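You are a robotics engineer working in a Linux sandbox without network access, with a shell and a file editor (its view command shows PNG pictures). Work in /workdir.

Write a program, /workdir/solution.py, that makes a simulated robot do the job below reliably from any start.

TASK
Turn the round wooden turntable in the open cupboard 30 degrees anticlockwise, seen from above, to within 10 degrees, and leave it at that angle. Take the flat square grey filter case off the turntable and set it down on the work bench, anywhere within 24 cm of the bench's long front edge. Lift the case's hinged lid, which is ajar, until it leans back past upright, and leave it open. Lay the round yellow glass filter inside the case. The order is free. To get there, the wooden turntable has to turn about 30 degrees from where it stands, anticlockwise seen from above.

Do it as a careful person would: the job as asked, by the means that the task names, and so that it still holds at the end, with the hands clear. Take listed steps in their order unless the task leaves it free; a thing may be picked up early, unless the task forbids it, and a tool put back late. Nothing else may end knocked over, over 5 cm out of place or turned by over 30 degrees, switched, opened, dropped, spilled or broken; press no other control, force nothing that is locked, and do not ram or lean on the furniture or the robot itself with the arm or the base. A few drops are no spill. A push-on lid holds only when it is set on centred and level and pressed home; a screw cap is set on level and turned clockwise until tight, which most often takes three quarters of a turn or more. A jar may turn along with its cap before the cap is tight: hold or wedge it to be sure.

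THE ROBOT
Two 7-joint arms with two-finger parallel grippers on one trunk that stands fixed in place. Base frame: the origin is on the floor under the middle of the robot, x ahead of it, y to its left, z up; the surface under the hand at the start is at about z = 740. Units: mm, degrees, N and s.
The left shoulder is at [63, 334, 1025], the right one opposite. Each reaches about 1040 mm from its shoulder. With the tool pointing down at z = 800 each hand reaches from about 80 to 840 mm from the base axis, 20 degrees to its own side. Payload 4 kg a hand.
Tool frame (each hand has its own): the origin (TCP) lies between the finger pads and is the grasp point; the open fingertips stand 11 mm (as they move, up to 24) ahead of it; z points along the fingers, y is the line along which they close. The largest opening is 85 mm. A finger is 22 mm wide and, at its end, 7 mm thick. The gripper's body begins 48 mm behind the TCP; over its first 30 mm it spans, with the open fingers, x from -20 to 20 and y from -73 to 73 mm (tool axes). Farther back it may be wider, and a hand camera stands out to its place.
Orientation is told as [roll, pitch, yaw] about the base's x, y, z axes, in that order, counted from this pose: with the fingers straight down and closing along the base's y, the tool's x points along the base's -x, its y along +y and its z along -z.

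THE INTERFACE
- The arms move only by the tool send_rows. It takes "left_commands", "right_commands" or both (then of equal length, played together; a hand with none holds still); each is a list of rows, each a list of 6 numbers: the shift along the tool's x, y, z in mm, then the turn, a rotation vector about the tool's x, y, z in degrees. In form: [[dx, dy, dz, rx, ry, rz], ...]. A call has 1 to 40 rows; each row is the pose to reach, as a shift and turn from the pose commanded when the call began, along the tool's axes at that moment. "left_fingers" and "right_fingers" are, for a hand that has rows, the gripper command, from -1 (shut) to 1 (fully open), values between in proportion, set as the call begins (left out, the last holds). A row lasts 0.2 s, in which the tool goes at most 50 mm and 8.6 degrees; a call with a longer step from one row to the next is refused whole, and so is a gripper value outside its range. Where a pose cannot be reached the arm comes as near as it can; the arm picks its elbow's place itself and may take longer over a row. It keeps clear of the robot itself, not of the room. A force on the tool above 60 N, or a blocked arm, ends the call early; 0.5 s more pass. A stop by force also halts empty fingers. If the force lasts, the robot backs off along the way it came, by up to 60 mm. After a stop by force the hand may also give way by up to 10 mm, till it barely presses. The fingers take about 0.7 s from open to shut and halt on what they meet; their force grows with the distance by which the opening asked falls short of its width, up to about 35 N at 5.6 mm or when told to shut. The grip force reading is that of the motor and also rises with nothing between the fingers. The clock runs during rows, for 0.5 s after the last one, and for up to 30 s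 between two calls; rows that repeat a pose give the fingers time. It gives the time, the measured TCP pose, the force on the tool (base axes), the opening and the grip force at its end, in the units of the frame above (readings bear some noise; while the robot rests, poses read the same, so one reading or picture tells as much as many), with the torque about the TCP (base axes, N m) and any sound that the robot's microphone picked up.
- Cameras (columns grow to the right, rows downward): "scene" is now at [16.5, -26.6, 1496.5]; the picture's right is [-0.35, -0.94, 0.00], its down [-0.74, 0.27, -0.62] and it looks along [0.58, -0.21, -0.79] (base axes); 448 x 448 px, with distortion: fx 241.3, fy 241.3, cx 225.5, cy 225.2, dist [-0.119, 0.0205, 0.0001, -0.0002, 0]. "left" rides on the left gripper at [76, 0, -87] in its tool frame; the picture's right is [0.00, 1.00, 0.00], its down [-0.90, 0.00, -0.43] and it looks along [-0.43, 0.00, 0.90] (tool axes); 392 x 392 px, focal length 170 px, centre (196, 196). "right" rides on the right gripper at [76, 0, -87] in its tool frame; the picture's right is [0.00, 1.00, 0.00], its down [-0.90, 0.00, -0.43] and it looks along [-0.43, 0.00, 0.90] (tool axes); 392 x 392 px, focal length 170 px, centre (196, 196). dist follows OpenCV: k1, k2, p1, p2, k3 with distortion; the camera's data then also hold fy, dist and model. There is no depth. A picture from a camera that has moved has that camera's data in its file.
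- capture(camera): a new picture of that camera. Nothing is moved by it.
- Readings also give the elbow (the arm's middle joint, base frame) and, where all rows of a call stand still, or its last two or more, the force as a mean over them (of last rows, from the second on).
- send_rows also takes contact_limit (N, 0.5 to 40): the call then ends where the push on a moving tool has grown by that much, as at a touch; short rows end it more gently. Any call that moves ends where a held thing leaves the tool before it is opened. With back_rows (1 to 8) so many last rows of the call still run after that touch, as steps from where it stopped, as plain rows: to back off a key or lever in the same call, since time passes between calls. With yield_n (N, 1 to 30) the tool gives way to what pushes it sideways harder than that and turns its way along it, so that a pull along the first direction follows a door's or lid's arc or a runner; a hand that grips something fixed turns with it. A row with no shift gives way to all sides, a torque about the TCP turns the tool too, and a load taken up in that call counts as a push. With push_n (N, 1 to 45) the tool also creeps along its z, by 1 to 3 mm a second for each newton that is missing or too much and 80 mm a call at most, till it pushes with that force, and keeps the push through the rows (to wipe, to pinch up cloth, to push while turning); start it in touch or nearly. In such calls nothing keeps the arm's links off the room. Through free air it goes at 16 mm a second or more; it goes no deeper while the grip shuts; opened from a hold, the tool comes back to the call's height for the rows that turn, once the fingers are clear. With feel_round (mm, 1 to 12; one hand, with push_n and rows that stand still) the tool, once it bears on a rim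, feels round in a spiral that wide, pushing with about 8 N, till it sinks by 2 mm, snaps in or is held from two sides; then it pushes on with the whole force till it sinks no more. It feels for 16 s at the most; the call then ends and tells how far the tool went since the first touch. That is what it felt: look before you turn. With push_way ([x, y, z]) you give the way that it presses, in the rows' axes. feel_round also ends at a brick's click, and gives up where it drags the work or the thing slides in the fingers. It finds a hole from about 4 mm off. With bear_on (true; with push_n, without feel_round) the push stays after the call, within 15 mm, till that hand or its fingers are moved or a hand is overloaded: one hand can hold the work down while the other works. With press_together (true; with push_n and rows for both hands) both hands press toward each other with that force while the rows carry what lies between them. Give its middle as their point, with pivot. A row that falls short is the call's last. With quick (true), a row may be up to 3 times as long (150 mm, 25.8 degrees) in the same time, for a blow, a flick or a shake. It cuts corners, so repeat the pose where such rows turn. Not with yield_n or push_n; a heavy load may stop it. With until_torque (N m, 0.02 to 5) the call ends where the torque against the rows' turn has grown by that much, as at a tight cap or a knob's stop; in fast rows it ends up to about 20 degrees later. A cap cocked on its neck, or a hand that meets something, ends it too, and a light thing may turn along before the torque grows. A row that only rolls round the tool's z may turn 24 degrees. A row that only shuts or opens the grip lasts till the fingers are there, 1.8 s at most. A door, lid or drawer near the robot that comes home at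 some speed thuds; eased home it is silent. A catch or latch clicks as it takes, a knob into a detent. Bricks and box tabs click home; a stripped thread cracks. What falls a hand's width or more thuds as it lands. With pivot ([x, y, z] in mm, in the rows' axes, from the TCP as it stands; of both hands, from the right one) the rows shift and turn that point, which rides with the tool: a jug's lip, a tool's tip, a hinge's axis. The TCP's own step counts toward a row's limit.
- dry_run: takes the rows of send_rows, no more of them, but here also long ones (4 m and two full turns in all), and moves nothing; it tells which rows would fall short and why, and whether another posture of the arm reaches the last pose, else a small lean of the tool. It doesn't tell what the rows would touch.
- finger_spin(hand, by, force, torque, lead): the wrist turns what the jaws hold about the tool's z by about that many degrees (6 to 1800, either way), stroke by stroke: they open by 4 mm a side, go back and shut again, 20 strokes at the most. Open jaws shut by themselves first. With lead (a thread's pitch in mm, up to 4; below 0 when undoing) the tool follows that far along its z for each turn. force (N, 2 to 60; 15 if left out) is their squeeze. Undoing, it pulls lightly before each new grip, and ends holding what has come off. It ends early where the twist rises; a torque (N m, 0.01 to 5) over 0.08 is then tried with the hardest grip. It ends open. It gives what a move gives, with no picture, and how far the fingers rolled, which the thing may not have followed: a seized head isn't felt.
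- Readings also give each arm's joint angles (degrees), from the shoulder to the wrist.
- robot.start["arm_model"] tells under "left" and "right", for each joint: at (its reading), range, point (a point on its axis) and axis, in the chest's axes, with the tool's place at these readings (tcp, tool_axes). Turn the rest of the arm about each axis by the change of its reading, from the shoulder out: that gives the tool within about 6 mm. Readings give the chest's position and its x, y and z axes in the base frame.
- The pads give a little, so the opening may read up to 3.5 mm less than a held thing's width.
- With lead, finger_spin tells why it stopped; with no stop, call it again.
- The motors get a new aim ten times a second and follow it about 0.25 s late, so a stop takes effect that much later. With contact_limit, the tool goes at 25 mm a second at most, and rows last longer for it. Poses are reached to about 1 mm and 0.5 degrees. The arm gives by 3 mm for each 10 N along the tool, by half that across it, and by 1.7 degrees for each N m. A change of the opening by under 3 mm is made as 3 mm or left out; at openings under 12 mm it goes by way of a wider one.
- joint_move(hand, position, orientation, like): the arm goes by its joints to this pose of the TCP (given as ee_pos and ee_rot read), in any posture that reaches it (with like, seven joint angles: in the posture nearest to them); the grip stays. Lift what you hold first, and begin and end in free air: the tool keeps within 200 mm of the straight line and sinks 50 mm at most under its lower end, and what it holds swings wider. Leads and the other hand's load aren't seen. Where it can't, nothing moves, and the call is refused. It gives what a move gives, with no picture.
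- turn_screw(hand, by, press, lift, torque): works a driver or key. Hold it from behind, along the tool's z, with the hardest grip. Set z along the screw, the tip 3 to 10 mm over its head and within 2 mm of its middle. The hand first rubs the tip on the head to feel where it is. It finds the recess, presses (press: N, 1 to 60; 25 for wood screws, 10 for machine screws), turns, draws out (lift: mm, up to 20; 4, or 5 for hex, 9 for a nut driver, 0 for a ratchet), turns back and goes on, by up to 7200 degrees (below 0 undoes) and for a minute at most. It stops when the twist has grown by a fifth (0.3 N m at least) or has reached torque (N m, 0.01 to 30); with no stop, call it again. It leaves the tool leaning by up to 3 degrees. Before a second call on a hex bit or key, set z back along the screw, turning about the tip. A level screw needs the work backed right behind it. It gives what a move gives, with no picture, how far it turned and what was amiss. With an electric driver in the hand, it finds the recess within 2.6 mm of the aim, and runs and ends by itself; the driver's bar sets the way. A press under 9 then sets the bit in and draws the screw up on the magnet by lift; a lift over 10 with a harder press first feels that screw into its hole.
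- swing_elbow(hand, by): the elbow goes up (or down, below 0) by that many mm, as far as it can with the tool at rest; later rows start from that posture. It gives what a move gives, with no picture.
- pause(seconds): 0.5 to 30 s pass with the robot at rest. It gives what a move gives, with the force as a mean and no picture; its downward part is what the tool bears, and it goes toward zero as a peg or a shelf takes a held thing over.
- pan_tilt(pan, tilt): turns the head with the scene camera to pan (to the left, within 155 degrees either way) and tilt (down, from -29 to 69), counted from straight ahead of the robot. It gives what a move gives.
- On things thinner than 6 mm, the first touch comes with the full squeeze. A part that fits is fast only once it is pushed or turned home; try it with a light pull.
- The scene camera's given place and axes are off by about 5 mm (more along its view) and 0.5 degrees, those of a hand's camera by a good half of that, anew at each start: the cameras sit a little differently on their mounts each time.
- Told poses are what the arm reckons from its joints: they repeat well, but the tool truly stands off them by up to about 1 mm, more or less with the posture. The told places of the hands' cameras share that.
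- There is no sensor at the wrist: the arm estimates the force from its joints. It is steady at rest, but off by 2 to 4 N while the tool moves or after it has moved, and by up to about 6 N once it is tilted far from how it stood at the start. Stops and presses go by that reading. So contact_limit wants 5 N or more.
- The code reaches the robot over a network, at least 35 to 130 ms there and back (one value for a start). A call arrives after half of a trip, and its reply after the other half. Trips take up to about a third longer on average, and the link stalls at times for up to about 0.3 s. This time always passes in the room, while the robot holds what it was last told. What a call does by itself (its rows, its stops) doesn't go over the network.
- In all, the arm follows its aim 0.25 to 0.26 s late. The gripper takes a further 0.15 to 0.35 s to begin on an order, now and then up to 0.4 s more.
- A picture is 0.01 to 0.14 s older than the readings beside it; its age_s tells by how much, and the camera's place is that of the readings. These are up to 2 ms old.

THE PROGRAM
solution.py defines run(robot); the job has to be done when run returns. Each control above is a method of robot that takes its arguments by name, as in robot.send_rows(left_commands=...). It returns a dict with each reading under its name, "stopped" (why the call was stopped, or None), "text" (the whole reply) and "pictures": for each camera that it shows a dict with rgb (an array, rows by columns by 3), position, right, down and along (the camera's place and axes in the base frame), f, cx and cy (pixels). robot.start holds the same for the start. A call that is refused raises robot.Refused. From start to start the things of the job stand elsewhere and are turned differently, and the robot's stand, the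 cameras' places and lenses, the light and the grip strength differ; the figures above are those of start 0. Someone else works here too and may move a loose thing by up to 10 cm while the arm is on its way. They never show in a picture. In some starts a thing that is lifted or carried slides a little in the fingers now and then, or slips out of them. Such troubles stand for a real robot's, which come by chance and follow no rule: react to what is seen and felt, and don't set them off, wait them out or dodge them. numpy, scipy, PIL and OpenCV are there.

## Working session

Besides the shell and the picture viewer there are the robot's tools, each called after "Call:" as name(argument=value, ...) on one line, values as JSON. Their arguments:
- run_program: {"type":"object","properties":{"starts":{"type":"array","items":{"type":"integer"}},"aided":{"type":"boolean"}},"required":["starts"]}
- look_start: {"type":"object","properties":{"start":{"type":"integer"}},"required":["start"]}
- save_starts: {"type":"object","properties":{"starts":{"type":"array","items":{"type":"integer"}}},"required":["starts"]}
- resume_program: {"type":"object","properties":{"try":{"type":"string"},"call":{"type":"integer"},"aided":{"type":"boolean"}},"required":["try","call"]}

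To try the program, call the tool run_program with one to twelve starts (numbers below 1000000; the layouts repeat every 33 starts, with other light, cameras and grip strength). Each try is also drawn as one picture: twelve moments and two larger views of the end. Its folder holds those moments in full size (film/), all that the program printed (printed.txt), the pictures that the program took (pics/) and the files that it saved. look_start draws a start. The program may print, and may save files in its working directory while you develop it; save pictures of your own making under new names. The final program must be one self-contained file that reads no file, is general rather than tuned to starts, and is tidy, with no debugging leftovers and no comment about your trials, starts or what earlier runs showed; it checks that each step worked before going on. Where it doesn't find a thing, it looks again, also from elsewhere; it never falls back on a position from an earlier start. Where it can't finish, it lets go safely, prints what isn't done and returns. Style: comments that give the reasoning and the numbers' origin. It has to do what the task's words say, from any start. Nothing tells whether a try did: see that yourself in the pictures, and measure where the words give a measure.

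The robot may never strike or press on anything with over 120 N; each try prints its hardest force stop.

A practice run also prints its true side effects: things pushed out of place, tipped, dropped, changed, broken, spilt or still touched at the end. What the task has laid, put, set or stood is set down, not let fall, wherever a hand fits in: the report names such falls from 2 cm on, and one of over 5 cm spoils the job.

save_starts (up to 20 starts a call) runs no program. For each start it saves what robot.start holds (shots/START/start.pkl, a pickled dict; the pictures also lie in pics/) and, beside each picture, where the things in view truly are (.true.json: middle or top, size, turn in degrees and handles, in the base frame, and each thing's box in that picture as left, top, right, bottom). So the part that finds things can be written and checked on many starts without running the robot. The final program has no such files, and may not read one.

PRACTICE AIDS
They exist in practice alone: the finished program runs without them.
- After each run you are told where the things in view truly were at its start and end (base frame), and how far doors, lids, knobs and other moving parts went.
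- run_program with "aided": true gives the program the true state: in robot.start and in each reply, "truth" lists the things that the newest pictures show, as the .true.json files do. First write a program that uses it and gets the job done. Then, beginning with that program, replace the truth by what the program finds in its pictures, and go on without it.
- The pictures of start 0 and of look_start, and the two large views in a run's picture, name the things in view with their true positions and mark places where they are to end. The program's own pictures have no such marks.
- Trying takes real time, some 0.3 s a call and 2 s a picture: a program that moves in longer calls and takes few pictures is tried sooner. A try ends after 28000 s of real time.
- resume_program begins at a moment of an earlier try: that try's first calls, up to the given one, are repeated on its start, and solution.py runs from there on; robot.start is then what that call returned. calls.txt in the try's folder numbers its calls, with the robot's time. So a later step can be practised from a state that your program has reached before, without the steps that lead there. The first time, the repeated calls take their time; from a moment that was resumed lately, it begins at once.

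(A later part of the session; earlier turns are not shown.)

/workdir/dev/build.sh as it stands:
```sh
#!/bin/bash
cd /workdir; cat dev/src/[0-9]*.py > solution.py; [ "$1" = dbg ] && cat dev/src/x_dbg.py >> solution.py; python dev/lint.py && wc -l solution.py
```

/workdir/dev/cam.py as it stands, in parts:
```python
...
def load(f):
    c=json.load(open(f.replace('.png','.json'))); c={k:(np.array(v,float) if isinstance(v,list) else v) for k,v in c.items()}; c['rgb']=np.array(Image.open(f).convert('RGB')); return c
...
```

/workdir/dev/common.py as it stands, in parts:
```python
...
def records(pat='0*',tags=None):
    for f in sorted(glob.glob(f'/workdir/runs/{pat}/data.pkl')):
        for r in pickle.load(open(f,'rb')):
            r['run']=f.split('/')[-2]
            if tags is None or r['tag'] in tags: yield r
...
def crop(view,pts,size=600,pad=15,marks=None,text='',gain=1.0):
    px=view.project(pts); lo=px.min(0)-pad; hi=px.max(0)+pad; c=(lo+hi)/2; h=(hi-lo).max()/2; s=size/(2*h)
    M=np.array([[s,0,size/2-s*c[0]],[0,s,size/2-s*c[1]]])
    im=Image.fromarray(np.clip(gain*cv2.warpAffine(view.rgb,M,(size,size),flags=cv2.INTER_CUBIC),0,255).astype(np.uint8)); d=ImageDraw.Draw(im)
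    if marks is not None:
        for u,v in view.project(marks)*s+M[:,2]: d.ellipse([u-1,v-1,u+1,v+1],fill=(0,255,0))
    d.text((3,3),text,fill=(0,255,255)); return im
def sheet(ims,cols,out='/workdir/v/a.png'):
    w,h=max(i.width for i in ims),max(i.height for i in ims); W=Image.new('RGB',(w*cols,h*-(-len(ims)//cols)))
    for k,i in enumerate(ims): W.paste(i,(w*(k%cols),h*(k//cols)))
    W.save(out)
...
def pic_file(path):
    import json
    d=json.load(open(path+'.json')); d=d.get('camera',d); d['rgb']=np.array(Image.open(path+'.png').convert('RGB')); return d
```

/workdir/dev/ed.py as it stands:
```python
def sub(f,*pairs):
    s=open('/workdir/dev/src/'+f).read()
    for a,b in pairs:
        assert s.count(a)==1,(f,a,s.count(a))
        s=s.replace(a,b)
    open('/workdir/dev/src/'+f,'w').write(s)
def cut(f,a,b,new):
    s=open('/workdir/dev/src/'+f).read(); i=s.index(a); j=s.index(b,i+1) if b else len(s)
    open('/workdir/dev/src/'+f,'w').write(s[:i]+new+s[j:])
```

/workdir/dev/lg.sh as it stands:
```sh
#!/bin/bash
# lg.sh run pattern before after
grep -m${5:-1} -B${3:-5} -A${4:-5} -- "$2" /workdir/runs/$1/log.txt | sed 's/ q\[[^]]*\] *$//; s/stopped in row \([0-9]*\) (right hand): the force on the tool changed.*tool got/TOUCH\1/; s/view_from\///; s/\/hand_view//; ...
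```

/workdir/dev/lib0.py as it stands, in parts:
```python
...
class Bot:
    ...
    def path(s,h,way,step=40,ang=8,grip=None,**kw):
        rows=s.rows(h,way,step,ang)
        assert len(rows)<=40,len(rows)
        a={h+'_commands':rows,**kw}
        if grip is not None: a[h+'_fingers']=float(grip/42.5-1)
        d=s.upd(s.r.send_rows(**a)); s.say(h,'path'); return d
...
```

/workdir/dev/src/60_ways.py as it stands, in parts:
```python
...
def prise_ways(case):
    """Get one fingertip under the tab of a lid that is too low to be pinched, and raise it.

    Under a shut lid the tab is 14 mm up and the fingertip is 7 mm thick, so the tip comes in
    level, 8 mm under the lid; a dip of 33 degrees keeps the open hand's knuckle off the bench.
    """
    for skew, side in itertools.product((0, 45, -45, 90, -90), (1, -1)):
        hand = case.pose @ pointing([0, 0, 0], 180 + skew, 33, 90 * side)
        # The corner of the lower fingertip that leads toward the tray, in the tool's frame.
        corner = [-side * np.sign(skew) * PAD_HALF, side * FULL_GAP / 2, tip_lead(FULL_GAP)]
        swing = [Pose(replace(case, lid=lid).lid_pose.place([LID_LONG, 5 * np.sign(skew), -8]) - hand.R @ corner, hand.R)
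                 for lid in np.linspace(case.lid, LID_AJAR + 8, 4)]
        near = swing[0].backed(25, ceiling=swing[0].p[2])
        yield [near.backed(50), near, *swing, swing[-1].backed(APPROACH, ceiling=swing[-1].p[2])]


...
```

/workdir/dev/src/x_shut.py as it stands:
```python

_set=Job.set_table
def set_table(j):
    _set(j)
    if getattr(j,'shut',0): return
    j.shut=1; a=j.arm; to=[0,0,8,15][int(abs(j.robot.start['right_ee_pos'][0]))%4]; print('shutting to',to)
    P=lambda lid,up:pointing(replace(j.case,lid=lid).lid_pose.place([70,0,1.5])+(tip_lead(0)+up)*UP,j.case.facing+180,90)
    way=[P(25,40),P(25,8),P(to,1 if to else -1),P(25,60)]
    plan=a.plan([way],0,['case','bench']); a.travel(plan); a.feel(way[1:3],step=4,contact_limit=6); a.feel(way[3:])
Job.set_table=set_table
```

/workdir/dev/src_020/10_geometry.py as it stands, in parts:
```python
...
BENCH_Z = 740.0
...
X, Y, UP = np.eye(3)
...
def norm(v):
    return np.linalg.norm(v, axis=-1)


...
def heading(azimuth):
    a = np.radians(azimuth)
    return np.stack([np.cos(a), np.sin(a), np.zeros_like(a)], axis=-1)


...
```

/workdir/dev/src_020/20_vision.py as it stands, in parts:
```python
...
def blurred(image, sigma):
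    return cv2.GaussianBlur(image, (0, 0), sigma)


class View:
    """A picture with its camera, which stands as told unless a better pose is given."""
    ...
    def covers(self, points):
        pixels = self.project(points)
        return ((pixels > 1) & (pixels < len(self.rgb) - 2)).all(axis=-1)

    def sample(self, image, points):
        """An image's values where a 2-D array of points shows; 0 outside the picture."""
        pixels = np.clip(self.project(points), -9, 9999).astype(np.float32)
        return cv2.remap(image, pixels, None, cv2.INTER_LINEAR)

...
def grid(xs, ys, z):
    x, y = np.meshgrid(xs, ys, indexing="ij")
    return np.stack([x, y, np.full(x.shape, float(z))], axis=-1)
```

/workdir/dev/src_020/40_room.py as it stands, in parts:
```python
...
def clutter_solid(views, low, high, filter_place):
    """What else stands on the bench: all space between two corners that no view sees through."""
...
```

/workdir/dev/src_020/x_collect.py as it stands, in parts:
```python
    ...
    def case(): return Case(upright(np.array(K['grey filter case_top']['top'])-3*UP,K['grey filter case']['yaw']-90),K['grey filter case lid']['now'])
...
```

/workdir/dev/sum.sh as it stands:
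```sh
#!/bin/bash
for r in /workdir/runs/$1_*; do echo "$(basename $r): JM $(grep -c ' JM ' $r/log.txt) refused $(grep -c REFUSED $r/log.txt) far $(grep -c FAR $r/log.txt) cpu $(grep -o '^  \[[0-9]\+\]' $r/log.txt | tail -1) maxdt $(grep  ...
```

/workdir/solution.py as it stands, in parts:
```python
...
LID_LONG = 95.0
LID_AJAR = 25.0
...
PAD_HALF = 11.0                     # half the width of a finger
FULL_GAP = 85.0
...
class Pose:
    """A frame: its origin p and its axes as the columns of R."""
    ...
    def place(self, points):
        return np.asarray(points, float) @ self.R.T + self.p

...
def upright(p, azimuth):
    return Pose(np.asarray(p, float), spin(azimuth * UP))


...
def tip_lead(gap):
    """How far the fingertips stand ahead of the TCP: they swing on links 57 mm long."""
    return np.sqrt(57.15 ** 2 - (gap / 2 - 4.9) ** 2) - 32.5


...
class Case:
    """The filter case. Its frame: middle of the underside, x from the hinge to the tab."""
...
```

Call:
run_program(starts=[0,23,32], aided=true)

```text
start 0: the program ran to its end; ended at 362 s after 141 calls; force stops 0; side effects: lens tipped; lens was pushed out of place; picture: runs/022_start0/film.png
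truly, at the start (base frame, mm): wooden turntable middle [910.0, -190.0, 973.0], turned to -0.0 degrees (shut 0.0, open 360.0); grey filter case middle [834.0, -85.0, 990.0], turned -135.0 degrees; bench front strip top [315.0, 0.0, 740.0], turned -90.0 degrees; grey filter case lid middle [838.0, -88.0, 1020.0], turned to 24.6 degrees (shut 0.0, open 125.0); yellow filter middle [250.0, 65.0, 743.0], turned 54.0 degrees; grey filter case top [835.0, -85.0, 986.0], turned -135.0 degrees; wide-angle lens front cap middle [482.0, 68.0, 841.0], turned -70.0 degrees; wide-angle lens focus ring middle [482.0, 68.0, 804.0], turned to 0.0 degrees (shut 0.0, open 120.0); cupboard wing latch middle [540.0, -545.0, 1172.0], turned to 90.0 degrees (shut 0.0, open 90.0); wide-angle lens middle [482.0, 68.0, 792.0], turned -70.0 degrees; ultra-wide lens front cap middle [480.0, -70.0, 799.0], turned -115.0 degrees
truly, at the end (base frame, mm): wooden turntable middle [910.0, -190.0, 973.0], turned to 29.2 degrees (shut 0.0, open 360.0); grey filter case middle [340.0, -227.0, 747.0], turned 180.0 degrees; bench front strip top [315.0, 0.0, 740.0], turned -90.0 degrees; grey filter case lid middle [340.0, -227.0, 756.0], turned to -0.0 degrees (shut 0.0, open 125.0); yellow filter middle [250.0, 65.0, 743.0], turned 54.0 degrees; grey filter case top [340.0, -228.0, 743.0], turned 180.0 degrees; ultra-wide lens front cap middle [489.0, -84.0, 799.0], turned -117.0 degrees; ultra-wide lens focus ring middle [489.0, -84.0, 787.0], turned to 0.0 degrees (shut 0.0, open 120.0); ultra-wide lens middle [489.0, -84.0, 771.0], turned -117.0 degrees; right cupboard door middle [646.0, -455.0, 990.0], turned to 128.0 degrees (shut 0.0, open 128.0); cupboard wing latch middle [540.0,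 -545.0, 1172.0], turned to 90.0 degrees (shut 0.0, open 90.0); reportage lens front cap middle [572.0, 0.0, 829.0], turned -82.0 degrees; reportage lens focus ring middle [572.0, 0.0, 799.0], turned to 0.0 degrees (shut 0.0, open 120.0); reportage lens middle [572.0, 0.0, 786.0], turned -82.0 degrees
truly, parts that move: wooden turntable turns from 0 (shut) to 360 (open) degrees: -0 at the start, -0 to 29.2 on the way, 29.2 at the end; grey filter case lid turns from 0 (shut) to 125 (open) degrees: 24.6 at the start, -0 to 24.6 on the way, -0 at the end; wide-angle lens focus ring turns from 0 (shut) to 120 (open) degrees: 0 at the start, 0 to 0 on the way, 0 at the end; cupboard wing latch turns from 0 (shut) to 90 (open) degrees: 90 at the start, 90 to 90 on the way, 90 at the end; right cupboard door turns from 0 (shut) to 128 (open) degrees: 128 at the start, 128 to 128 on the way, 128 at the end; telephoto lens aperture ring turns from 0 (shut) to 51 (open) degrees: 0 at the start, 0 to 0 on the way, 0 at the end; portrait lens focus ring turns from 0 (shut) to 120 (open) degrees: 0 at the start, 0 to 0 on the way, 0 at the end; telephoto lens focus ring turns from 0 (shut) to 120 (open) degrees: 0 at the start, 0 to 0 on the way, 0 at the end
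shutting to 0
opening the lid: the lid stays down at -1 degrees
opening the lid: the lid stays down at -4 degrees
opening the lid: the lid stays down at -1 degrees
opening the lid: the lid stays down at -5 degrees
opening the lid: the lid stays down at -2 degrees
Not done: opening the lid, laying the filter in the case

start 23: the program ran to its end; ended at 367 s after 134 calls; force stops 0; side effects: none; picture: runs/022_start23/film.png
truly, at the start (base frame, mm): wooden turntable middle [910.0, -190.0, 973.0], turned to -0.0 degrees (shut 0.0, open 360.0); grey filter case middle [848.0, -123.0, 990.0], turned -4.0 degrees; bench front strip top [315.0, 0.0, 740.0], turned -90.0 degrees; grey filter case lid middle [848.0, -118.0, 1020.0], turned to 24.6 degrees (shut 0.0, open 125.0); yellow filter middle [221.0, 22.0, 743.0], turned 169.0 degrees; grey filter case top [848.0, -122.0, 986.0], turned -4.0 degrees; wide-angle lens front cap middle [482.0, 68.0, 841.0], turned -70.0 degrees; wide-angle lens focus ring middle [482.0, 68.0, 804.0], turned to 0.0 degrees (shut 0.0, open 120.0); wide-angle lens middle [482.0, 68.0, 792.0], turned -70.0 degrees; reportage lens front cap middle [572.0, 0.0, 829.0], turned -82.0 degrees
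truly, at the end (base frame, mm): wooden turntable middle [910.0, -190.0, 973.0], turned to 29.2 degrees (shut 0.0, open 360.0); grey filter case middle [317.0, -64.0, 747.0], turned -82.0 degrees; bench front strip top [315.0, 0.0, 740.0], turned -90.0 degrees; grey filter case lid middle [317.0, -64.0, 759.0], turned to 3.6 degrees (shut 0.0, open 125.0); yellow filter middle [221.0, 22.0, 743.0], turned 169.0 degrees; grey filter case top [318.0, -64.0, 743.0], turned -82.0 degrees; ultra-wide lens front cap middle [480.0, -70.0, 799.0], turned -115.0 degrees; ultra-wide lens focus ring middle [480.0, -70.0, 787.0], turned to 0.0 degrees (shut 0.0, open 120.0); ultra-wide lens middle [480.0, -70.0, 771.0], turned -115.0 degrees; ultra-wide lens aperture ring middle [480.0, -70.0, 760.0], turned to 0.0 degrees (shut 0.0, open 51.0); right cupboard door middle [646.0, -455.0, 990.0], turned to 128.0 degrees (shut 0.0, open 128.0); wide-angle lens front cap middle [482.0, 68.0, 841.0], turned -70.0 degrees; cupboard wing latch middle [540.0, -545.0, 1172.0], turned to 90.0 degrees (shut 0.0, open 90.0); reportage lens front cap middle [572.0, 0.0, 829.0], turned -82.0 degrees; wide-angle lens focus ring middle [482.0, 68.0, 804.0], turned to 0.0 degrees (shut 0.0, open 120.0); reportage lens focus ring middle [572.0, 0.0, 799.0], turned to 0.0 degrees (shut 0.0, open 120.0)
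truly, parts that move: wooden turntable turns from 0 (shut) to 360 (open) degrees: -0 at the start, -0 to 29.2 on the way, 29.2 at the end; grey filter case lid turns from 0 (shut) to 125 (open) degrees: 24.6 at the start, 2.6 to 24.6 on the way, 3.6 at the end; wide-angle lens focus ring turns from 0 (shut) to 120 (open) degrees: 0 at the start, 0 to 0 on the way, 0 at the end; right cupboard door turns from 0 (shut) to 128 (open) degrees: 128 at the start, 128 to 128 on the way, 128 at the end; cupboard wing latch turns from 0 (shut) to 90 (open) degrees: 90 at the start, 90 to 90 on the way, 90 at the end; portrait lens focus ring turns from 0 (shut) to 120 (open) degrees: 0 at the start, 0 to 0 on the way, 0 at the end; ultra-wide lens focus ring turns from 0 (shut) to 120 (open) degrees: 0 at the start, 0 to 0 on the way, 0 at the end; telephoto lens aperture ring turns from 0 (shut) to 51 (open) degrees: 0 at the start, 0 to 0 on the way, 0 at the end
shutting to 15
opening the lid: the lid stays down at 2 degrees
opening the lid: the lid stays down at 1 degrees
opening the lid: the lid stays down at 1 degrees
opening the lid: the lid stays down at 2 degrees
opening the lid: the lid stays down at 2 degrees
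Not done: opening the lid, laying the filter in the case

start 32: the program ran to its end; ended at 324 s after 121 calls; force stops 0; side effects: none; picture: runs/022_start32/film.png
truly, at the start (base frame, mm): wooden turntable middle [910.0, -190.0, 973.0], turned to -0.0 degrees (shut 0.0, open 360.0); grey filter case middle [844.0, -119.0, 990.0], turned -56.0 degrees; bench front strip top [315.0, 0.0, 740.0], turned -90.0 degrees; grey filter case lid middle [848.0, -116.0, 1020.0], turned to 24.6 degrees (shut 0.0, open 125.0); yellow filter middle [360.0, 64.0, 743.0], turned 110.0 degrees; grey filter case top [845.0, -118.0, 986.0], turned -56.0 degrees; wide-angle lens front cap middle [482.0, 68.0, 841.0], turned -70.0 degrees; cupboard wing latch middle [540.0, -545.0, 1172.0], turned to 90.0 degrees (shut 0.0, open 90.0)
truly, at the end (base frame, mm): wooden turntable middle [910.0, -190.0, 973.0], turned to 29.1 degrees (shut 0.0, open 360.0); grey filter case middle [405.0, -514.0, 747.0], turned -98.0 degrees; bench front strip top [315.0, 0.0, 740.0], turned -90.0 degrees; grey filter case lid middle [405.0, -514.0, 760.0], turned to 4.4 degrees (shut 0.0, open 125.0); yellow filter middle [360.0, 64.0, 743.0], turned 110.0 degrees; grey filter case top [406.0, -514.0, 743.0], turned -98.0 degrees; ultra-wide lens front cap middle [480.0, -70.0, 799.0], turned -115.0 degrees; ultra-wide lens focus ring middle [480.0, -70.0, 787.0], turned to 0.0 degrees (shut 0.0, open 120.0); ultra-wide lens middle [480.0, -70.0, 771.0], turned -115.0 degrees; ultra-wide lens aperture ring middle [480.0, -70.0, 760.0], turned to 0.0 degrees (shut 0.0, open 51.0); right cupboard door middle [646.0, -455.0, 990.0], turned to 128.0 degrees (shut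 0.0, open 128.0); wide-angle lens front cap middle [482.0, 68.0, 841.0], turned -70.0 degrees; reportage lens front cap middle [572.0, 0.0, 829.0], turned -82.0 degrees; wide-angle lens focus ring middle [482.0, 68.0, 804.0], turned to 0.0 degrees (shut 0.0, open 120.0); reportage lens focus ring middle [572.0, 0.0, 799.0], turned to 0.0 degrees (shut 0.0, open 120.0); wide-angle lens middle [482.0, 68.0, 792.0], turned -70.0 degrees
truly, parts that move: wooden turntable turns from 0 (shut) to 360 (open) degrees: -0 at the start, -0 to 29.1 on the way, 29.1 at the end; grey filter case lid turns from 0 (shut) to 125 (open) degrees: 24.6 at the start, 2.4 to 24.6 on the way, 4.4 at the end; cupboard wing latch turns from 0 (shut) to 90 (open) degrees: 90 at the start, 90 to 90 on the way, 90 at the end; right cupboard door turns from 0 (shut) to 128 (open) degrees: 128 at the start, 128 to 128 on the way, 128 at the end; telephoto lens aperture ring turns from 0 (shut) to 51 (open) degrees: 0 at the start, 0 to 0 on the way, 0 at the end; telephoto lens focus ring turns from 0 (shut) to 120 (open) degrees: 0 at the start, 0 to 0 on the way, 0 at the end; portrait lens focus ring turns from 0 (shut) to 120 (open) degrees: 0 at the start, 0 to 0 on the way, 0 at the end; macro lens aperture ring turns from 0 (shut) to 60 (open) degrees: 0 at the start, 0 to 0 on the way, 0 at the end
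shutting to 0
opening the lid: the lid stays down at 2 degrees
opening the lid: the lid stays down at 1 degrees
opening the lid: the lid stays down at 2 degrees
opening the lid: the lid stays down at 3 degrees
opening the lid: the lid stays down at 3 degrees
Not done: opening the lid, laying the filter in the case
```

```bash
cd /workdir && cat > dev/u8.py <<'E'
exec(open('/workdir/dev/common.py').read())
last={}
for i,r in enumerate(records(sys.argv[1])):
    for n,t in r['truth'].items():
        if n.endswith('lens'):
            c=np.array(t['centre'])
            if n in last and norm(c-last[n])>1.5: print(i,r['tag'],n,last[n],c)
            last[n]=c
E
python dev/u8.py 022_start0; dev/lg.sh 022_start0 'shutting' 0 42 | sed 's/\.\([] ]\)/\1/g; s/ F\[[^]]*\]//' | cut -c1-170; dev/sum.sh 022
```

```text
12 fetch_case/find_case/view_from/hand_view wide-angle lens [482.  68. 792.] [447. -29. 792.]
12 fetch_case/find_case/view_from/hand_view ultra-wide lens [480. -70. 771.] [489. -84. 771.]
15 fetch_case/find_case/view_from/hand_view wide-angle lens [447. -29. 792.] [372. 201. 777.]
shutting to 0
 [20] plan Plan([ 340.3 -214 850.4] z[ 0 0 -1] q[ -20 30 -57 127 -141 -42 26] sp15) 
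 [20] feel t104.1 [ 658.2 -170.6 1072.8] gap 0.0
 [] JM [ 520 -214 922] like [ -16 28 -54 119 -107 -42 48] off [-0 0 -0 -0 0 -0 -0] dt 2.5 
 [] JM [ 340 -214 850] like [ -20 30 -57 127 -141 -42 26] off [-0 0 -1 0 1 -0 -1] dt 2.4 
 [20] travel t109.0 [ 340.4 -213.9 850.7] gap 0.0
 [20] feel stopped in row 19 (right hand): the force on the tool changed by as much as was asked; the commanded pose now lies on the row's line, as far along as t113.7 [ 
 [20] feel t115.2 [ 339.8 -213.6 871.6] gap 0.0
 [20] plan Plan([ 281 -143.4 829.4] z[ 0.4 -0.5 -0.8] q[ 49 43 -34 121 -128 -70 3] sp36) 
 [20] feel t117.1 [ 339.8 -213.5 871.4] gap 85.0
 [] JM [ 345 -181 871] like [ 12 31 -49 121 -131 -62 17] off [ 0 -0 0 0 -0 0 0] dt 2.6 
 [] JM [ 346 -153 866] like [ 23 37 -45 115 -130 -69 10] off [-0 -0 0 0 -0 0 0] dt 1.3 
 [] JM [ 281 -143 829] like [ 49 43 -34 121 -128 -70 3] off [ 1 -0 1 -0 -0 1 1] dt 2.0 
 [20] travel t123.0 [ 280.6 -143 829.3] gap 85.0
PIC 9 fetch_case/find_case [[910, -190, 973], 29.2] [[340, -227, 747], 180, 0] [-0] [[250, 65, 743], 0]
 [25] search_case Case([ 339.6 -231.2 740 ] f-90.0 l0.1) 0.84 
 [25] plan Plan([ 339.6 -326.8 815.7] z[-0 0.8 -0.5] q[-51 51 -11 119 -37 59 74] sp19) 
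 [] JM [ 394 -153 919] like [ -0 10 -42 139 -99 -20 49] off [ 1 -0 1 0 -1 0 0] dt 8.5 
 [] JM [ 412 -179 914] like [-21 11 -36 139 -76 8 60] off [ 0 -0 -0 0 1 -0 -1] dt 2.2 
 [] JM [ 351 -230 912] like [-42 13 -30 139 -53 36 71] off [ 1 -0 1 0 -1 0 1] dt 2.2 
 [] JM [ 340 -327 816] like [-51 51 -11 119 -37 59 74] off [-1 0 -1 -0 1 -0 -1] dt 2.6 
 [25] travel t138.5 [ 339.4 -326.8 815.4] gap 85.0
PIC 10 prise_lid/confirm_case [[910, -190, 973], 29.2] [[340, -227, 747], 180, 0] [-0] [[250, 65, 743], 0]
 [25] confirm_case Case([ 338.7 -227 740 ] f-90.0 l0.1) 
 [25] feel t144.9 [ 340 -253 841.7] gap 85.0
 [25] feel t145.7 [ 340 -252.9 841.7] gap 85.0
 [25] feel t147.3 [ 339.9 -316.4 841.7] gap 85.0
 [26] plan Plan([ 437.3 -266.7 829.4] z[-0.6 0.2 -0.8] q[-20 60 -39 79 12 85 142] sp39) 
 [] JM [ 377 -387 834] like [-43 32 -17 119 -19 44 74] off [ 0 -0 0 0 -0 -0 0] dt 2.1 
 [] JM [ 465 -313 887] like [-33 34 -27 103 -10 55 102] off [-1 0 -1 -0 1 -0 -1] dt 2.2 
 [] JM [ 437 -267 829] like [-20 60 -39 79 12 85 142] off [-0 0 -1 -0 0 0 -0] dt 2.8 
 [26] travel t154.4 [ 437.7 -266.1 829.4] gap 85.0
PIC 11 prise_lid/find_case [[910, -190, 973], 29.2] [[340, -227, 747], 180, 0] [-0] [[250, 65, 743], 0]
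 [30] search_case Case([ 338.4 -224.7 740 ] f89.8 l-1.4) 0.73 
opening the lid: the lid stays down at -1 degrees
 [30] plan Plan([ 279 -139.3 829.4] z[ 0.4 -0.5 -0.8] q[ 60 39 -18 121 -134 -63 10] sp36) 
 [] JM [473 -87 839] like [-12 54 -38 88 -6 58 124] off [-1 1 -2 -0 2 0 -2] dt 7.0 
 [] JM [508 36 868] like [ -3 48 -37 96 -25 30 106] off [-1 0 -1 -0 2 -0 -2] dt 2.2 
 [] JM [572 51 884] like [ 13 40 -24 104 -52 3 75] off [-1 0 -1 0 2 -0 -2] dt 2.3 
 [] JM [471 37 824] like [ 36 39 -21 112 -93 -30 43] off [ 0 0 -0 0 1 -0 -1] dt 2.9 
 [] JM [ 279 -139 829] like [ 60 39 -18 121 -134 -63 10] off [-1 0 -2 -0 1 -1 -1] dt 2.8 
 [30] travel t171.6 [ 279.1 -138.9 829.8] gap 85.0
PIC 12 fetch_case/find_case [[910, -190, 973], 29.2] [[340, -227, 747], 180, 0] [-0] [[250, 65, 743], 0]
022_start0: JM 77 refused 0 far 0 cpu   [72] maxdt 8.5
022_start23: JM 69 refused 0 far 0 cpu   [87] maxdt 7.9
022_start32: JM 56 refused 0 far 0 cpu   [133] maxdt 7.8
```

View /workdir/runs/022_start0/film.png

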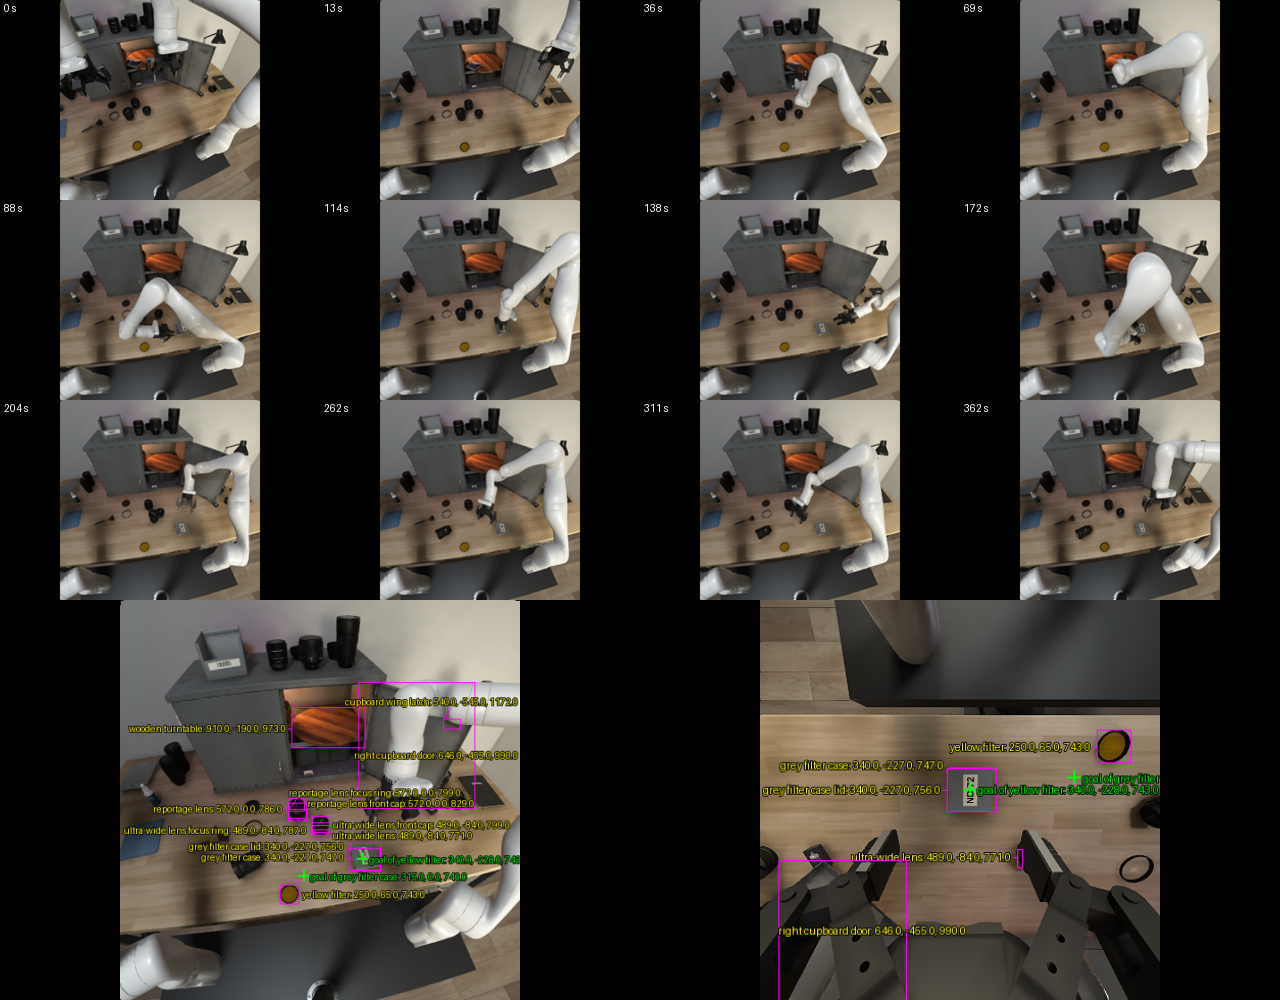

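```bash
cd /workdir && cat > dev/u7.py <<'E'
exec(open('/workdir/dev/common.py').read())
import re
LENS=[((482,68),42,105),((480,-70),36,62),((572,0),36,92)]
def hull(run):
    n=int(re.search(r'start(\d+)',run).group(1))%33
    import json
    T={t['name']:t for t in json.load(open(f'/workdir/shots/{n}/pics/000_scene.true.json'))['things']}; d=np.array(T['wooden turntable']['centre'])-[910,-190,973]
    views=[View(pic_file(f'{run}/pics/'+n)) for n in ('000_left','000_right','004_right')]
    return views,d,clutter_solid(views,np.array([205+d[0],-650,744]),np.array([750+d[0],450,890]),np.array(T['yellow filter']['centre'])-3*UP)
if __name__=='__main__':
  for run in sorted(glob.glob('runs/01[5-8]*')+glob.glob('runs/02[02-9]*')):
    views,d,f=hull(run); out=[]
    for (x,y),r,h in LENS:
        P=np.array([[x,y,740+z]+d+r*heading(a) for a in np.arange(0,360,30.) for z in (h/2,h)]); out.append(int(f(P).max()))
    print(run[5:],out,end='; ')
  views,d,f=hull('runs/022_start0'); ims=[]
  for v in views:
    P=np.array([[x+dx,y+dy,740+z] for (x,y),r,h in LENS for dx in (-50,50) for dy in (-50,50) for z in (0,h)],float)
    ims.append(crop(v,P,400,gain=1.5))
  for v in views:
    front = grid(np.arange(250, 450, 10), np.arange(-300, 300, 10), BENCH_Z)
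    warm, light = blurred(v.warmth, 0.8), blurred(v.rgb.mean(axis=2), 1.0)
    wood = ((warm > 0.4 * np.median(v.sample(warm, front)))& (light > 0.3 * np.median(v.sample(light, front))))
    v.rgb=np.stack([wood*80.+150*ndimage.binary_erosion(wood, iterations=3)]*3,-1); ims.append(crop(v,P,400))
  sheet(ims,3)
E
python dev/u7.py
```

```text
015_start14 [11, 14, 21]; 015_start16 [6, 6, 1]; 015_start23 [7, 7, 2]; 015_start9 [4, 30, 44]; 016_start16 [6, 6, 1]; 016_start23 [7, 5, 2]; 017_start33 [6, 6, 6]; 017_start35 [7, 130, 52]; 017_start40 [7, 5, 5]; 017_start47 [9, 7, 0]; 017_start48 [17, 21, 4]; 017_start50 [7, 5, 5]; 017_start53 [7, 5, 2]; 017_start55 [5, 3, 0]; 017_start58 [7, 14, -1]; 017_start65 [8, 12, 6]; 018_start40 [7, 5, 5]; 018_start48 [17, 20, 4]; 020_start40 [7, 6, 7]; 020_start48 [17, 20, 4]; 020_start80 [10, 5, 2]; 020_start82 [4, 5, 2]; 020_start89 [10, 8, 5]; 020_start97 [8, 8, -1]; 022_start0 [83, 193, 131]; 022_start23 [7, 5, 2]; 022_start32 [4, 6, 6]; 
```

View /workdir/v/a.png

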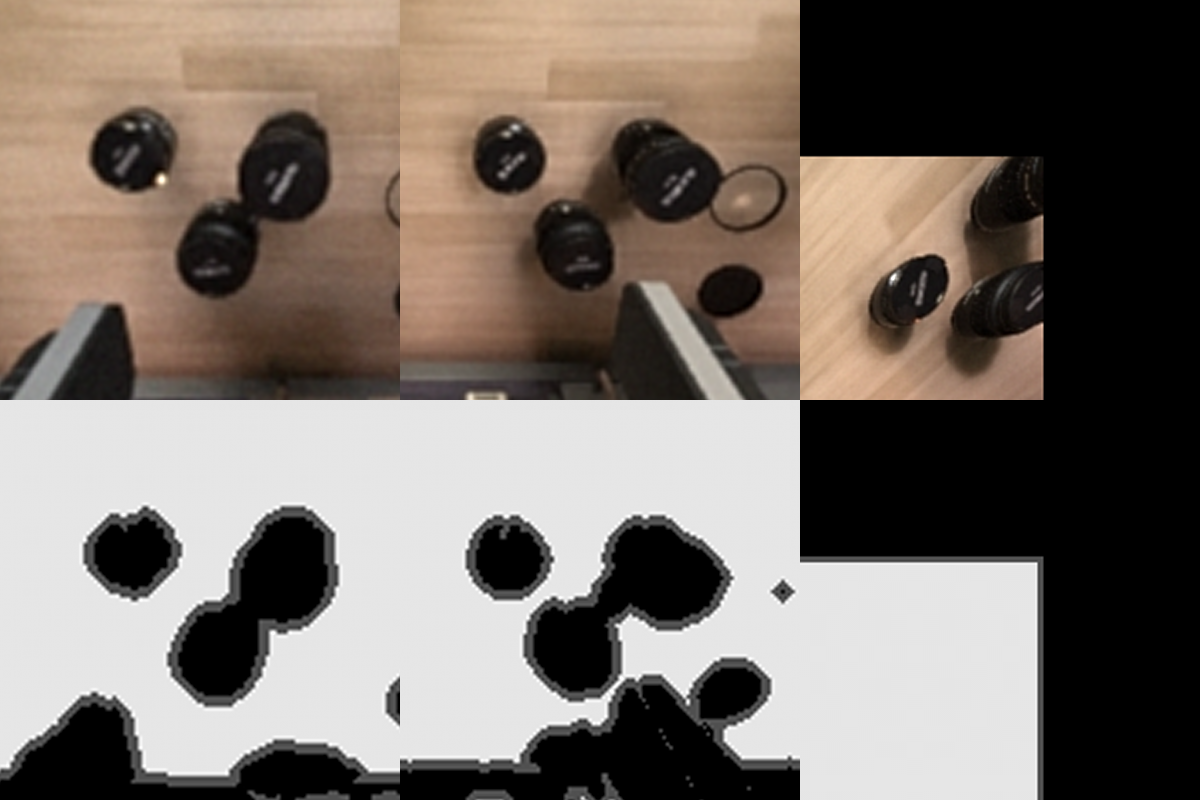

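```bash
cd /workdir && python - <<'E'
import sys; sys.path.insert(0,'dev')
from ed import *
sub('35_bench.py',('''    front = grid(np.arange(250, 450, 10), np.arange(-300, 300, 10), BENCH_Z)
''','''    front = grid(np.arange(260, 500, 10), np.arange(-500, 500, 10), BENCH_Z)
    front = front[view.covers(front)][None]     # most of this is bare, so it tells the wood's colour
'''))
E
python dev/u7.py; echo; for s in 23 32; do dev/lg.sh 022_start$s 'shutting' 0 75 | grep 'PIC\|search\|confirm\|plan\|TOUCH' | sed 's/\.\([] ]\)/\1/g; s/ F\[[^]]*\]//; s/\[\[910, -190, 973\], [0-9.]*\]//; s/ q\[[^]]*\]//' | cut -c1-100 | head -19; done
```

```text
015_start14 [10, 7, 4]; 015_start16 [6, 6, 2]; 015_start23 [9, 6, 1]; 015_start9 [5, 5, 5]; 016_start16 [6, 6, 2]; 016_start23 [9, 6, 2]; 017_start33 [6, 6, 6]; 017_start35 [7, 7, 0]; 017_start40 [7, 5, 5]; 017_start47 [12, 7, 0]; 017_start48 [10, 12, 2]; 017_start50 [7, 5, 5]; 017_start53 [12, 5, 3]; 017_start55 [5, 2, 0]; 017_start58 [7, 9, -1]; 017_start65 [10, 11, 6]; 018_start40 [7, 5, 5]; 018_start48 [10, 12, 2]; 020_start40 [7, 5, 7]; 020_start48 [10, 12, 2]; 020_start80 [12, 5, 2]; 020_start82 [4, 5, 2]; 020_start89 [9, 8, 4]; 020_start97 [9, 8, -2]; 022_start0 [4, 4, 2]; 022_start23 [9, 6, 2]; 022_start32 [4, 7, 6]; 
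 [37] plan Plan([ 324.7 -177.5 850.4] z[-0 -0 -1] sp16) 
 [37] plan Plan([ 354.9 -272.7 829.4] z[-0.1 0.6 -0.8] sp31) 
PIC 9 fetch_case/find_case  [[337, -171, 747], -60, 0] [12.6] [[221, 22, 743], 0]
 [41] search_case Case([ 337 -170.6 740 ] f-150.4 l11.7) 0.78 
 [42] plan Plan([ 332.5 -234.8 835 ] z[-0.4 0.7 -0.5] sp10) 
PIC 10 prise_lid/confirm_case  [[337, -171, 747], -60, 0] [12.6] [[221, 22, 743], 0]
 [42] confirm_case Case([ 335.5 -170.6 740 ] f-149.8 l13.1) 
 [42] plan Plan([ 354.4 -273.1 829.4] z[-0.1 0.6 -0.8] sp31) 
PIC 11 prise_lid/find_case  [[326, -140, 747], -68, 0] [2.6] [[221, 22, 743], 0]
 [46] search_case Case([ 325.1 -139.5 740 ] f-158.3 l1.7) 0.77 
 [46] plan Plan([256 -61.9 829.4] z[ 0.4 -0.5 -0.8] sp32) 
PIC 12 fetch_case/find_case  [[326, -140, 747], -68, 0] [2.6] [[221, 22, 743], 0]
 [51] search_case Case([ 326.1 -140.9 740 ] f-157.8 l1.5) 0.81 
 [51] plan Plan([ 312.9 -204.2 818.1] z[-0.3 0.8 -0.5] sp9) 
PIC 13 prise_lid/confirm_case  [[326, -140, 747], -68, 0] [2.6] [[221, 22, 743], 0]
 [52] confirm_case Case([ 324 -138.7 740 ] f-158.4 l1.5) 
 [52] plan Plan([256.2 -64 829.4] z[ 0.4 -0.5 -0.8] sp30) 
PIC 14 prise_lid/find_case  [[315, -102, 747], -74, 0] [2.8] [[221, 22, 743], 0]
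 [56] search_case Case([ 316.2 -102.3 740 ] f-163.7 l1.5) 0.87 
 [83] plan Plan([ 320.8 -526.4 850.4] z[-0 0 -1] sp21) 
 [83] plan Plan([ 275.2 -615.3 829.4] z[ 0.4 0.5 -0.8] sp45) 
PIC 9 fetch_case/find_case  [[335, -530, 747], -105, 0] [2.6] [[360, 64, 743], 0]
 [87] search_case Case([ 333.9 -529.6 740 ] f164.7 l1.7) 0.85 
 [88] plan Plan([ 250.3 -555.6 818.4] z[ 0.7 0.4 -0.5] sp15) 
PIC 10 prise_lid/confirm_case  [[335, -530, 747], -105, 0] [2.6] [[360, 64, 743], 0]
 [88] confirm_case Case([ 334.9 -528.6 740 ] f165.1 l2.6) 
 [88] plan Plan([ 273.9 -614.4 829.4] z[ 0.4 0.5 -0.8] sp43) 
PIC 11 prise_lid/find_case  [[350, -528, 747], -104, 0] [2.6] [[360, 64, 743], 0]
 [93] search_case Case([ 349.5 -526.5 740 ] f166.2 l1.6) 0.82 
 [93] plan Plan([ 291.7 -612.9 829.4] z[ 0.4 0.5 -0.8] sp66) 
PIC 12 fetch_case/find_case  [[350, -528, 747], -104, 0] [2.6] [[360, 64, 743], 0]
 [97] search_case Case([ 348.9 -526.8 740 ] f166.3 l1.4) 0.83 
 [97] plan Plan([ 266 -555 818] z[ 0.7 0.4 -0.5] sp15) 
PIC 13 prise_lid/confirm_case  [[350, -528, 747], -104, 0] [2.6] [[360, 64, 743], 0]
 [98] confirm_case Case([ 350.9 -525.2 740 ] f166.4 l1.9) 
 [98] plan Plan([ 291.1 -613.2 829.4] z[ 0.4 0.5 -0.8] sp43) 
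PIC 14 prise_lid/find_case  [[364, -524, 747], -102, 0] [2.6] [[360, 64, 743], 0]
 [103] search_case Case([ 363.7 -523.1 740 ] f167.4 l1.5) 0.81 
```

```bash
cd /workdir && python - <<'E'
import sys; sys.path.insert(0,'dev')
from ed import *
cut('60_ways.py','        # The corner of the lower fingertip','        near = swing[0]','''        # From the TCP to that corner of the lower fingertip which is nearest to the tray.
        corner = hand.R @ [side * np.sign(skew) * PAD_HALF, side * FULL_GAP / 2, tip_lead(FULL_GAP)]
        lids = [replace(case, lid=lid).lid_pose for lid in np.linspace(case.lid, LID_AJAR + 8, 4)]
        swing = [Pose(lid.place([LID_LONG, 5 * np.sign(skew), -8]) - corner, hand.R) for lid in lids]
''')
exec(open('/workdir/dev/common.py').read())
for w in prise_ways(Case(upright([0,0,0],0),2.6)):
    c=w[2].place([[x,y,tip_lead(85)] for x in(-11,11) for y in (-42.5,42.5)]); print(c[c[:,2]<30].round().tolist(),end=' ')
E
dev/build.sh dbg; cat dev/src/x_shut.py >> solution.py
```

```text
[[47.0, -11.0, 11.0], [47.0, 11.0, 11.0]] [[47.0, 11.0, 11.0], [47.0, -11.0, 11.0]] [[63.0, -11.0, 11.0], [47.0, 5.0, 11.0]] [[47.0, 5.0, 11.0], [63.0, -11.0, 11.0]] [[47.0, -5.0, 11.0], [63.0, 11.0, 11.0]] [[63.0, 11.0, 11.0], [47.0, -5.0, 11.0]] [[69.0, 5.0, 11.0], [47.0, 5.0, 11.0]] [[47.0, 5.0, 11.0], [69.0, 5.0, 11.0]] [[47.0, -5.0, 11.0], [69.0, -5.0, 11.0]] [[69.0, -5.0, 11.0], [47.0, -5.0, 11.0]] ATTR? get
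ATTR? pop
1460 solution.py
```

Call:
run_program(starts=[1,23,32], aided=true)

```text
start 1: the program ran to its end; ended at 360 s after 158 calls; force stops 0; side effects: none; picture: runs/023_start1/film.png
truly, at the start (base frame, mm): wooden turntable middle [960.0, -240.0, 973.0], turned to -0.0 degrees (shut 0.0, open 360.0); grey filter case middle [884.0, -134.0, 990.0], turned -135.0 degrees; bench front strip top [365.0, -50.0, 740.0], turned -90.0 degrees; grey filter case lid middle [888.0, -138.0, 1020.0], turned to 24.6 degrees (shut 0.0, open 125.0); yellow filter middle [300.0, 59.0, 743.0], turned -58.0 degrees; grey filter case top [885.0, -135.0, 986.0], turned -135.0 degrees; wide-angle lens front cap middle [532.0, 18.0, 841.0], turned -70.0 degrees
truly, at the end (base frame, mm): wooden turntable middle [960.0, -240.0, 973.0], turned to 29.5 degrees (shut 0.0, open 360.0); grey filter case middle [390.0, -263.0, 747.0], turned -179.0 degrees; bench front strip top [365.0, -50.0, 740.0], turned -90.0 degrees; grey filter case lid middle [391.0, -336.0, 797.0], turned to 118.4 degrees (shut 0.0, open 125.0); yellow filter middle [392.0, -264.0, 747.0], turned -58.0 degrees; grey filter case top [390.0, -264.0, 743.0], turned -179.0 degrees; ultra-wide lens front cap middle [530.0, -120.0, 799.0], turned -115.0 degrees; ultra-wide lens focus ring middle [530.0, -120.0, 787.0], turned to 0.0 degrees (shut 0.0, open 120.0); ultra-wide lens middle [530.0, -120.0, 771.0], turned -115.0 degrees; ultra-wide lens aperture ring middle [530.0, -120.0, 760.0], turned to 0.0 degrees (shut 0.0, open 51.0); wide-angle lens front cap middle [532.0, 18.0, 841.0], turned -70.0 degrees; reportage lens front cap middle [622.0, -50.0, 829.0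], turned -82.0 degrees; wide-angle lens focus ring middle [532.0, 18.0, 804.0], turned to 0.0 degrees (shut 0.0, open 120.0); wide-angle lens middle [532.0, 18.0, 792.0], turned -70.0 degrees; reportage lens focus ring middle [622.0, -50.0, 799.0], turned to 0.0 degrees (shut 0.0, open 120.0); reportage lens middle [622.0, -50.0, 786.0], turned -82.0 degrees
truly, parts that move: wooden turntable turns from 0 (shut) to 360 (open) degrees: -0 at the start, -0 to 29.5 on the way, 29.5 at the end; grey filter case lid turns from 0 (shut) to 125 (open) degrees: 24.6 at the start, 6.5 to 118.4 on the way, 118.4 at the end; cupboard wing latch turns from 0 (shut) to 90 (open) degrees: 90 at the start, 90 to 90 on the way, 90 at the end; ultra-wide lens focus ring turns from 0 (shut) to 120 (open) degrees: 0 at the start, 0 to 0 on the way, 0 at the end; wide-angle lens focus ring turns from 0 (shut) to 120 (open) degrees: 0 at the start, 0 to 0 on the way, 0 at the end; reportage lens focus ring turns from 0 (shut) to 120 (open) degrees: 0 at the start, 0 to 0 on the way, 0 at the end; left cupboard door turns from 0 (shut) to 125 (open) degrees: 0 at the start, 0 to 0 on the way, 0 at the end; telephoto lens aperture ring turns from 0 (shut) to 51 (open) degrees: 0 at the start, 0 to 0 on the way, 0 at the end
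setting the case on the bench: stopped in row 1 (right hand): the held thing left the tool; the commanded pose is now the measured one
shutting to 8
opening the lid: the lid stays down at 3 degrees
Done: turntable at 30 degrees, lid at 122 degrees.

start 23: the program ran to its end; ended at 439 s after 177 calls; force stops 0; side effects: none; picture: runs/023_start23/film.png
truly, at the start (base frame, mm): wooden turntable middle [910.0, -190.0, 973.0], turned to -0.0 degrees (shut 0.0, open 360.0); grey filter case middle [848.0, -123.0, 990.0], turned -4.0 degrees; bench front strip top [315.0, 0.0, 740.0], turned -90.0 degrees; grey filter case lid middle [848.0, -118.0, 1020.0], turned to 24.6 degrees (shut 0.0, open 125.0); yellow filter middle [221.0, 22.0, 743.0], turned 169.0 degrees; grey filter case top [848.0, -122.0, 986.0], turned -4.0 degrees; wide-angle lens front cap middle [482.0, 68.0, 841.0], turned -70.0 degrees; wide-angle lens focus ring middle [482.0, 68.0, 804.0], turned to 0.0 degrees (shut 0.0, open 120.0); wide-angle lens middle [482.0, 68.0, 792.0], turned -70.0 degrees; reportage lens front cap middle [572.0, 0.0, 829.0], turned -82.0 degrees
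truly, at the end (base frame, mm): wooden turntable middle [910.0, -190.0, 973.0], turned to 29.4 degrees (shut 0.0, open 360.0); grey filter case middle [337.0, -171.0, 747.0], turned -60.0 degrees; bench front strip top [315.0, 0.0, 740.0], turned -90.0 degrees; grey filter case lid middle [400.0, -135.0, 798.0], turned to 118.0 degrees (shut 0.0, open 125.0); yellow filter middle [339.0, -170.0, 747.0], turned 162.0 degrees; grey filter case top [337.0, -171.0, 743.0], turned -60.0 degrees; ultra-wide lens front cap middle [480.0, -70.0, 799.0], turned -115.0 degrees; ultra-wide lens focus ring middle [480.0, -70.0, 787.0], turned to 0.0 degrees (shut 0.0, open 120.0); ultra-wide lens middle [480.0, -70.0, 771.0], turned -115.0 degrees; ultra-wide lens aperture ring middle [480.0, -70.0, 760.0], turned to 0.0 degrees (shut 0.0, open 51.0); right cupboard door middle [646.0, -455.0, 990.0], turned to 128.0 degrees (shut 0.0, open 128.0); wide-angle lens front cap middle [482.0, 68.0, 841.0], turned -70.0 degrees; reportage lens front cap middle [572.0, 0.0, 829.0], turned -82.0 degrees; wide-angle lens focus ring middle [482.0, 68.0, 804.0], turned to 0.0 degrees (shut 0.0, open 120.0); reportage lens focus ring middle [572.0, 0.0, 799.0], turned to 0.0 degrees (shut 0.0, open 120.0); wide-angle lens middle [482.0, 68.0, 792.0], turned -70.0 degrees
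truly, parts that move: wooden turntable turns from 0 (shut) to 360 (open) degrees: -0 at the start, -0 to 29.4 on the way, 29.4 at the end; grey filter case lid turns from 0 (shut) to 125 (open) degrees: 24.6 at the start, 24 to 118 on the way, 118 at the end; wide-angle lens focus ring turns from 0 (shut) to 120 (open) degrees: 0 at the start, 0 to 0 on the way, 0 at the end; right cupboard door turns from 0 (shut) to 128 (open) degrees: 128 at the start, 128 to 128 on the way, 128 at the end; cupboard wing latch turns from 0 (shut) to 90 (open) degrees: 90 at the start, 90 to 90 on the way, 90 at the end; portrait lens focus ring turns from 0 (shut) to 120 (open) degrees: 0 at the start, 0 to 0 on the way, 0 at the end; ultra-wide lens focus ring turns from 0 (shut) to 120 (open) degrees: 0 at the start, 0 to 0 on the way, 0 at the end; telephoto lens aperture ring turns from 0 (shut) to 51 (open) degrees: 0 at the start, 0 to 0 on the way, 0 at the end
shutting to 15
opening the lid: stopped in row 29 (right hand): the held thing left the tool; the commanded pose is now the measured one
laying the filter in the case: stopped in row 9 (right hand): the held thing left the tool; the commanded pose is now the measured one
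Done: turntable at 30 degrees, lid at 116 degrees.

start 32: the program ran to its end; ended at 350 s after 129 calls; force stops 0; side effects: none; picture: runs/023_start32/film.png
truly, at the start (base frame, mm): wooden turntable middle [910.0, -190.0, 973.0], turned to -0.0 degrees (shut 0.0, open 360.0); grey filter case middle [844.0, -119.0, 990.0], turned -56.0 degrees; bench front strip top [315.0, 0.0, 740.0], turned -90.0 degrees; grey filter case lid middle [848.0, -116.0, 1020.0], turned to 24.6 degrees (shut 0.0, open 125.0); yellow filter middle [360.0, 64.0, 743.0], turned 110.0 degrees; grey filter case top [845.0, -118.0, 986.0], turned -56.0 degrees; wide-angle lens front cap middle [482.0, 68.0, 841.0], turned -70.0 degrees; cupboard wing latch middle [540.0, -545.0, 1172.0], turned to 90.0 degrees (shut 0.0, open 90.0)
truly, at the end (base frame, mm): wooden turntable middle [910.0, -190.0, 973.0], turned to 29.1 degrees (shut 0.0, open 360.0); grey filter case middle [348.0, -457.0, 747.0], turned -123.0 degrees; bench front strip top [315.0, 0.0, 740.0], turned -90.0 degrees; grey filter case lid middle [348.0, -457.0, 756.0], turned to -0.0 degrees (shut 0.0, open 125.0); yellow filter middle [360.0, 64.0, 743.0], turned 110.0 degrees; grey filter case top [349.0, -457.0, 743.0], turned -123.0 degrees; ultra-wide lens front cap middle [480.0, -70.0, 799.0], turned -115.0 degrees; ultra-wide lens focus ring middle [480.0, -70.0, 787.0], turned to 0.0 degrees (shut 0.0, open 120.0); ultra-wide lens middle [480.0, -70.0, 771.0], turned -115.0 degrees; ultra-wide lens aperture ring middle [480.0, -70.0, 760.0], turned to 0.0 degrees (shut 0.0, open 51.0); right cupboard door middle [646.0, -455.0, 990.0], turned to 128.0 degrees (shut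 0.0, open 128.0); wide-angle lens front cap middle [482.0, 68.0, 841.0], turned -70.0 degrees; reportage lens front cap middle [572.0, 0.0, 829.0], turned -82.0 degrees; wide-angle lens focus ring middle [482.0, 68.0, 804.0], turned to 0.0 degrees (shut 0.0, open 120.0); reportage lens focus ring middle [572.0, 0.0, 799.0], turned to 0.0 degrees (shut 0.0, open 120.0); wide-angle lens middle [482.0, 68.0, 792.0], turned -70.0 degrees
truly, parts that move: wooden turntable turns from 0 (shut) to 360 (open) degrees: -0 at the start, -0 to 29.1 on the way, 29.1 at the end; grey filter case lid turns from 0 (shut) to 125 (open) degrees: 24.6 at the start, -0 to 24.6 on the way, -0 at the end; cupboard wing latch turns from 0 (shut) to 90 (open) degrees: 90 at the start, 90 to 90 on the way, 90 at the end; right cupboard door turns from 0 (shut) to 128 (open) degrees: 128 at the start, 128 to 128 on the way, 128 at the end; telephoto lens aperture ring turns from 0 (shut) to 51 (open) degrees: 0 at the start, 0 to 0 on the way, 0 at the end; telephoto lens focus ring turns from 0 (shut) to 120 (open) degrees: 0 at the start, 0 to 0 on the way, 0 at the end; portrait lens focus ring turns from 0 (shut) to 120 (open) degrees: 0 at the start, 0 to 0 on the way, 0 at the end; macro lens aperture ring turns from 0 (shut) to 60 (open) degrees: 0 at the start, 0 to 0 on the way, 0 at the end
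shutting to 0
opening the lid: the lid stays down at -1 degrees
opening the lid: the lid stays down at -1 degrees
opening the lid: the lid stays down at -1 degrees
opening the lid: the lid stays down at -4 degrees
opening the lid: the lid stays down at -1 degrees
Not done: opening the lid, laying the filter in the case
```

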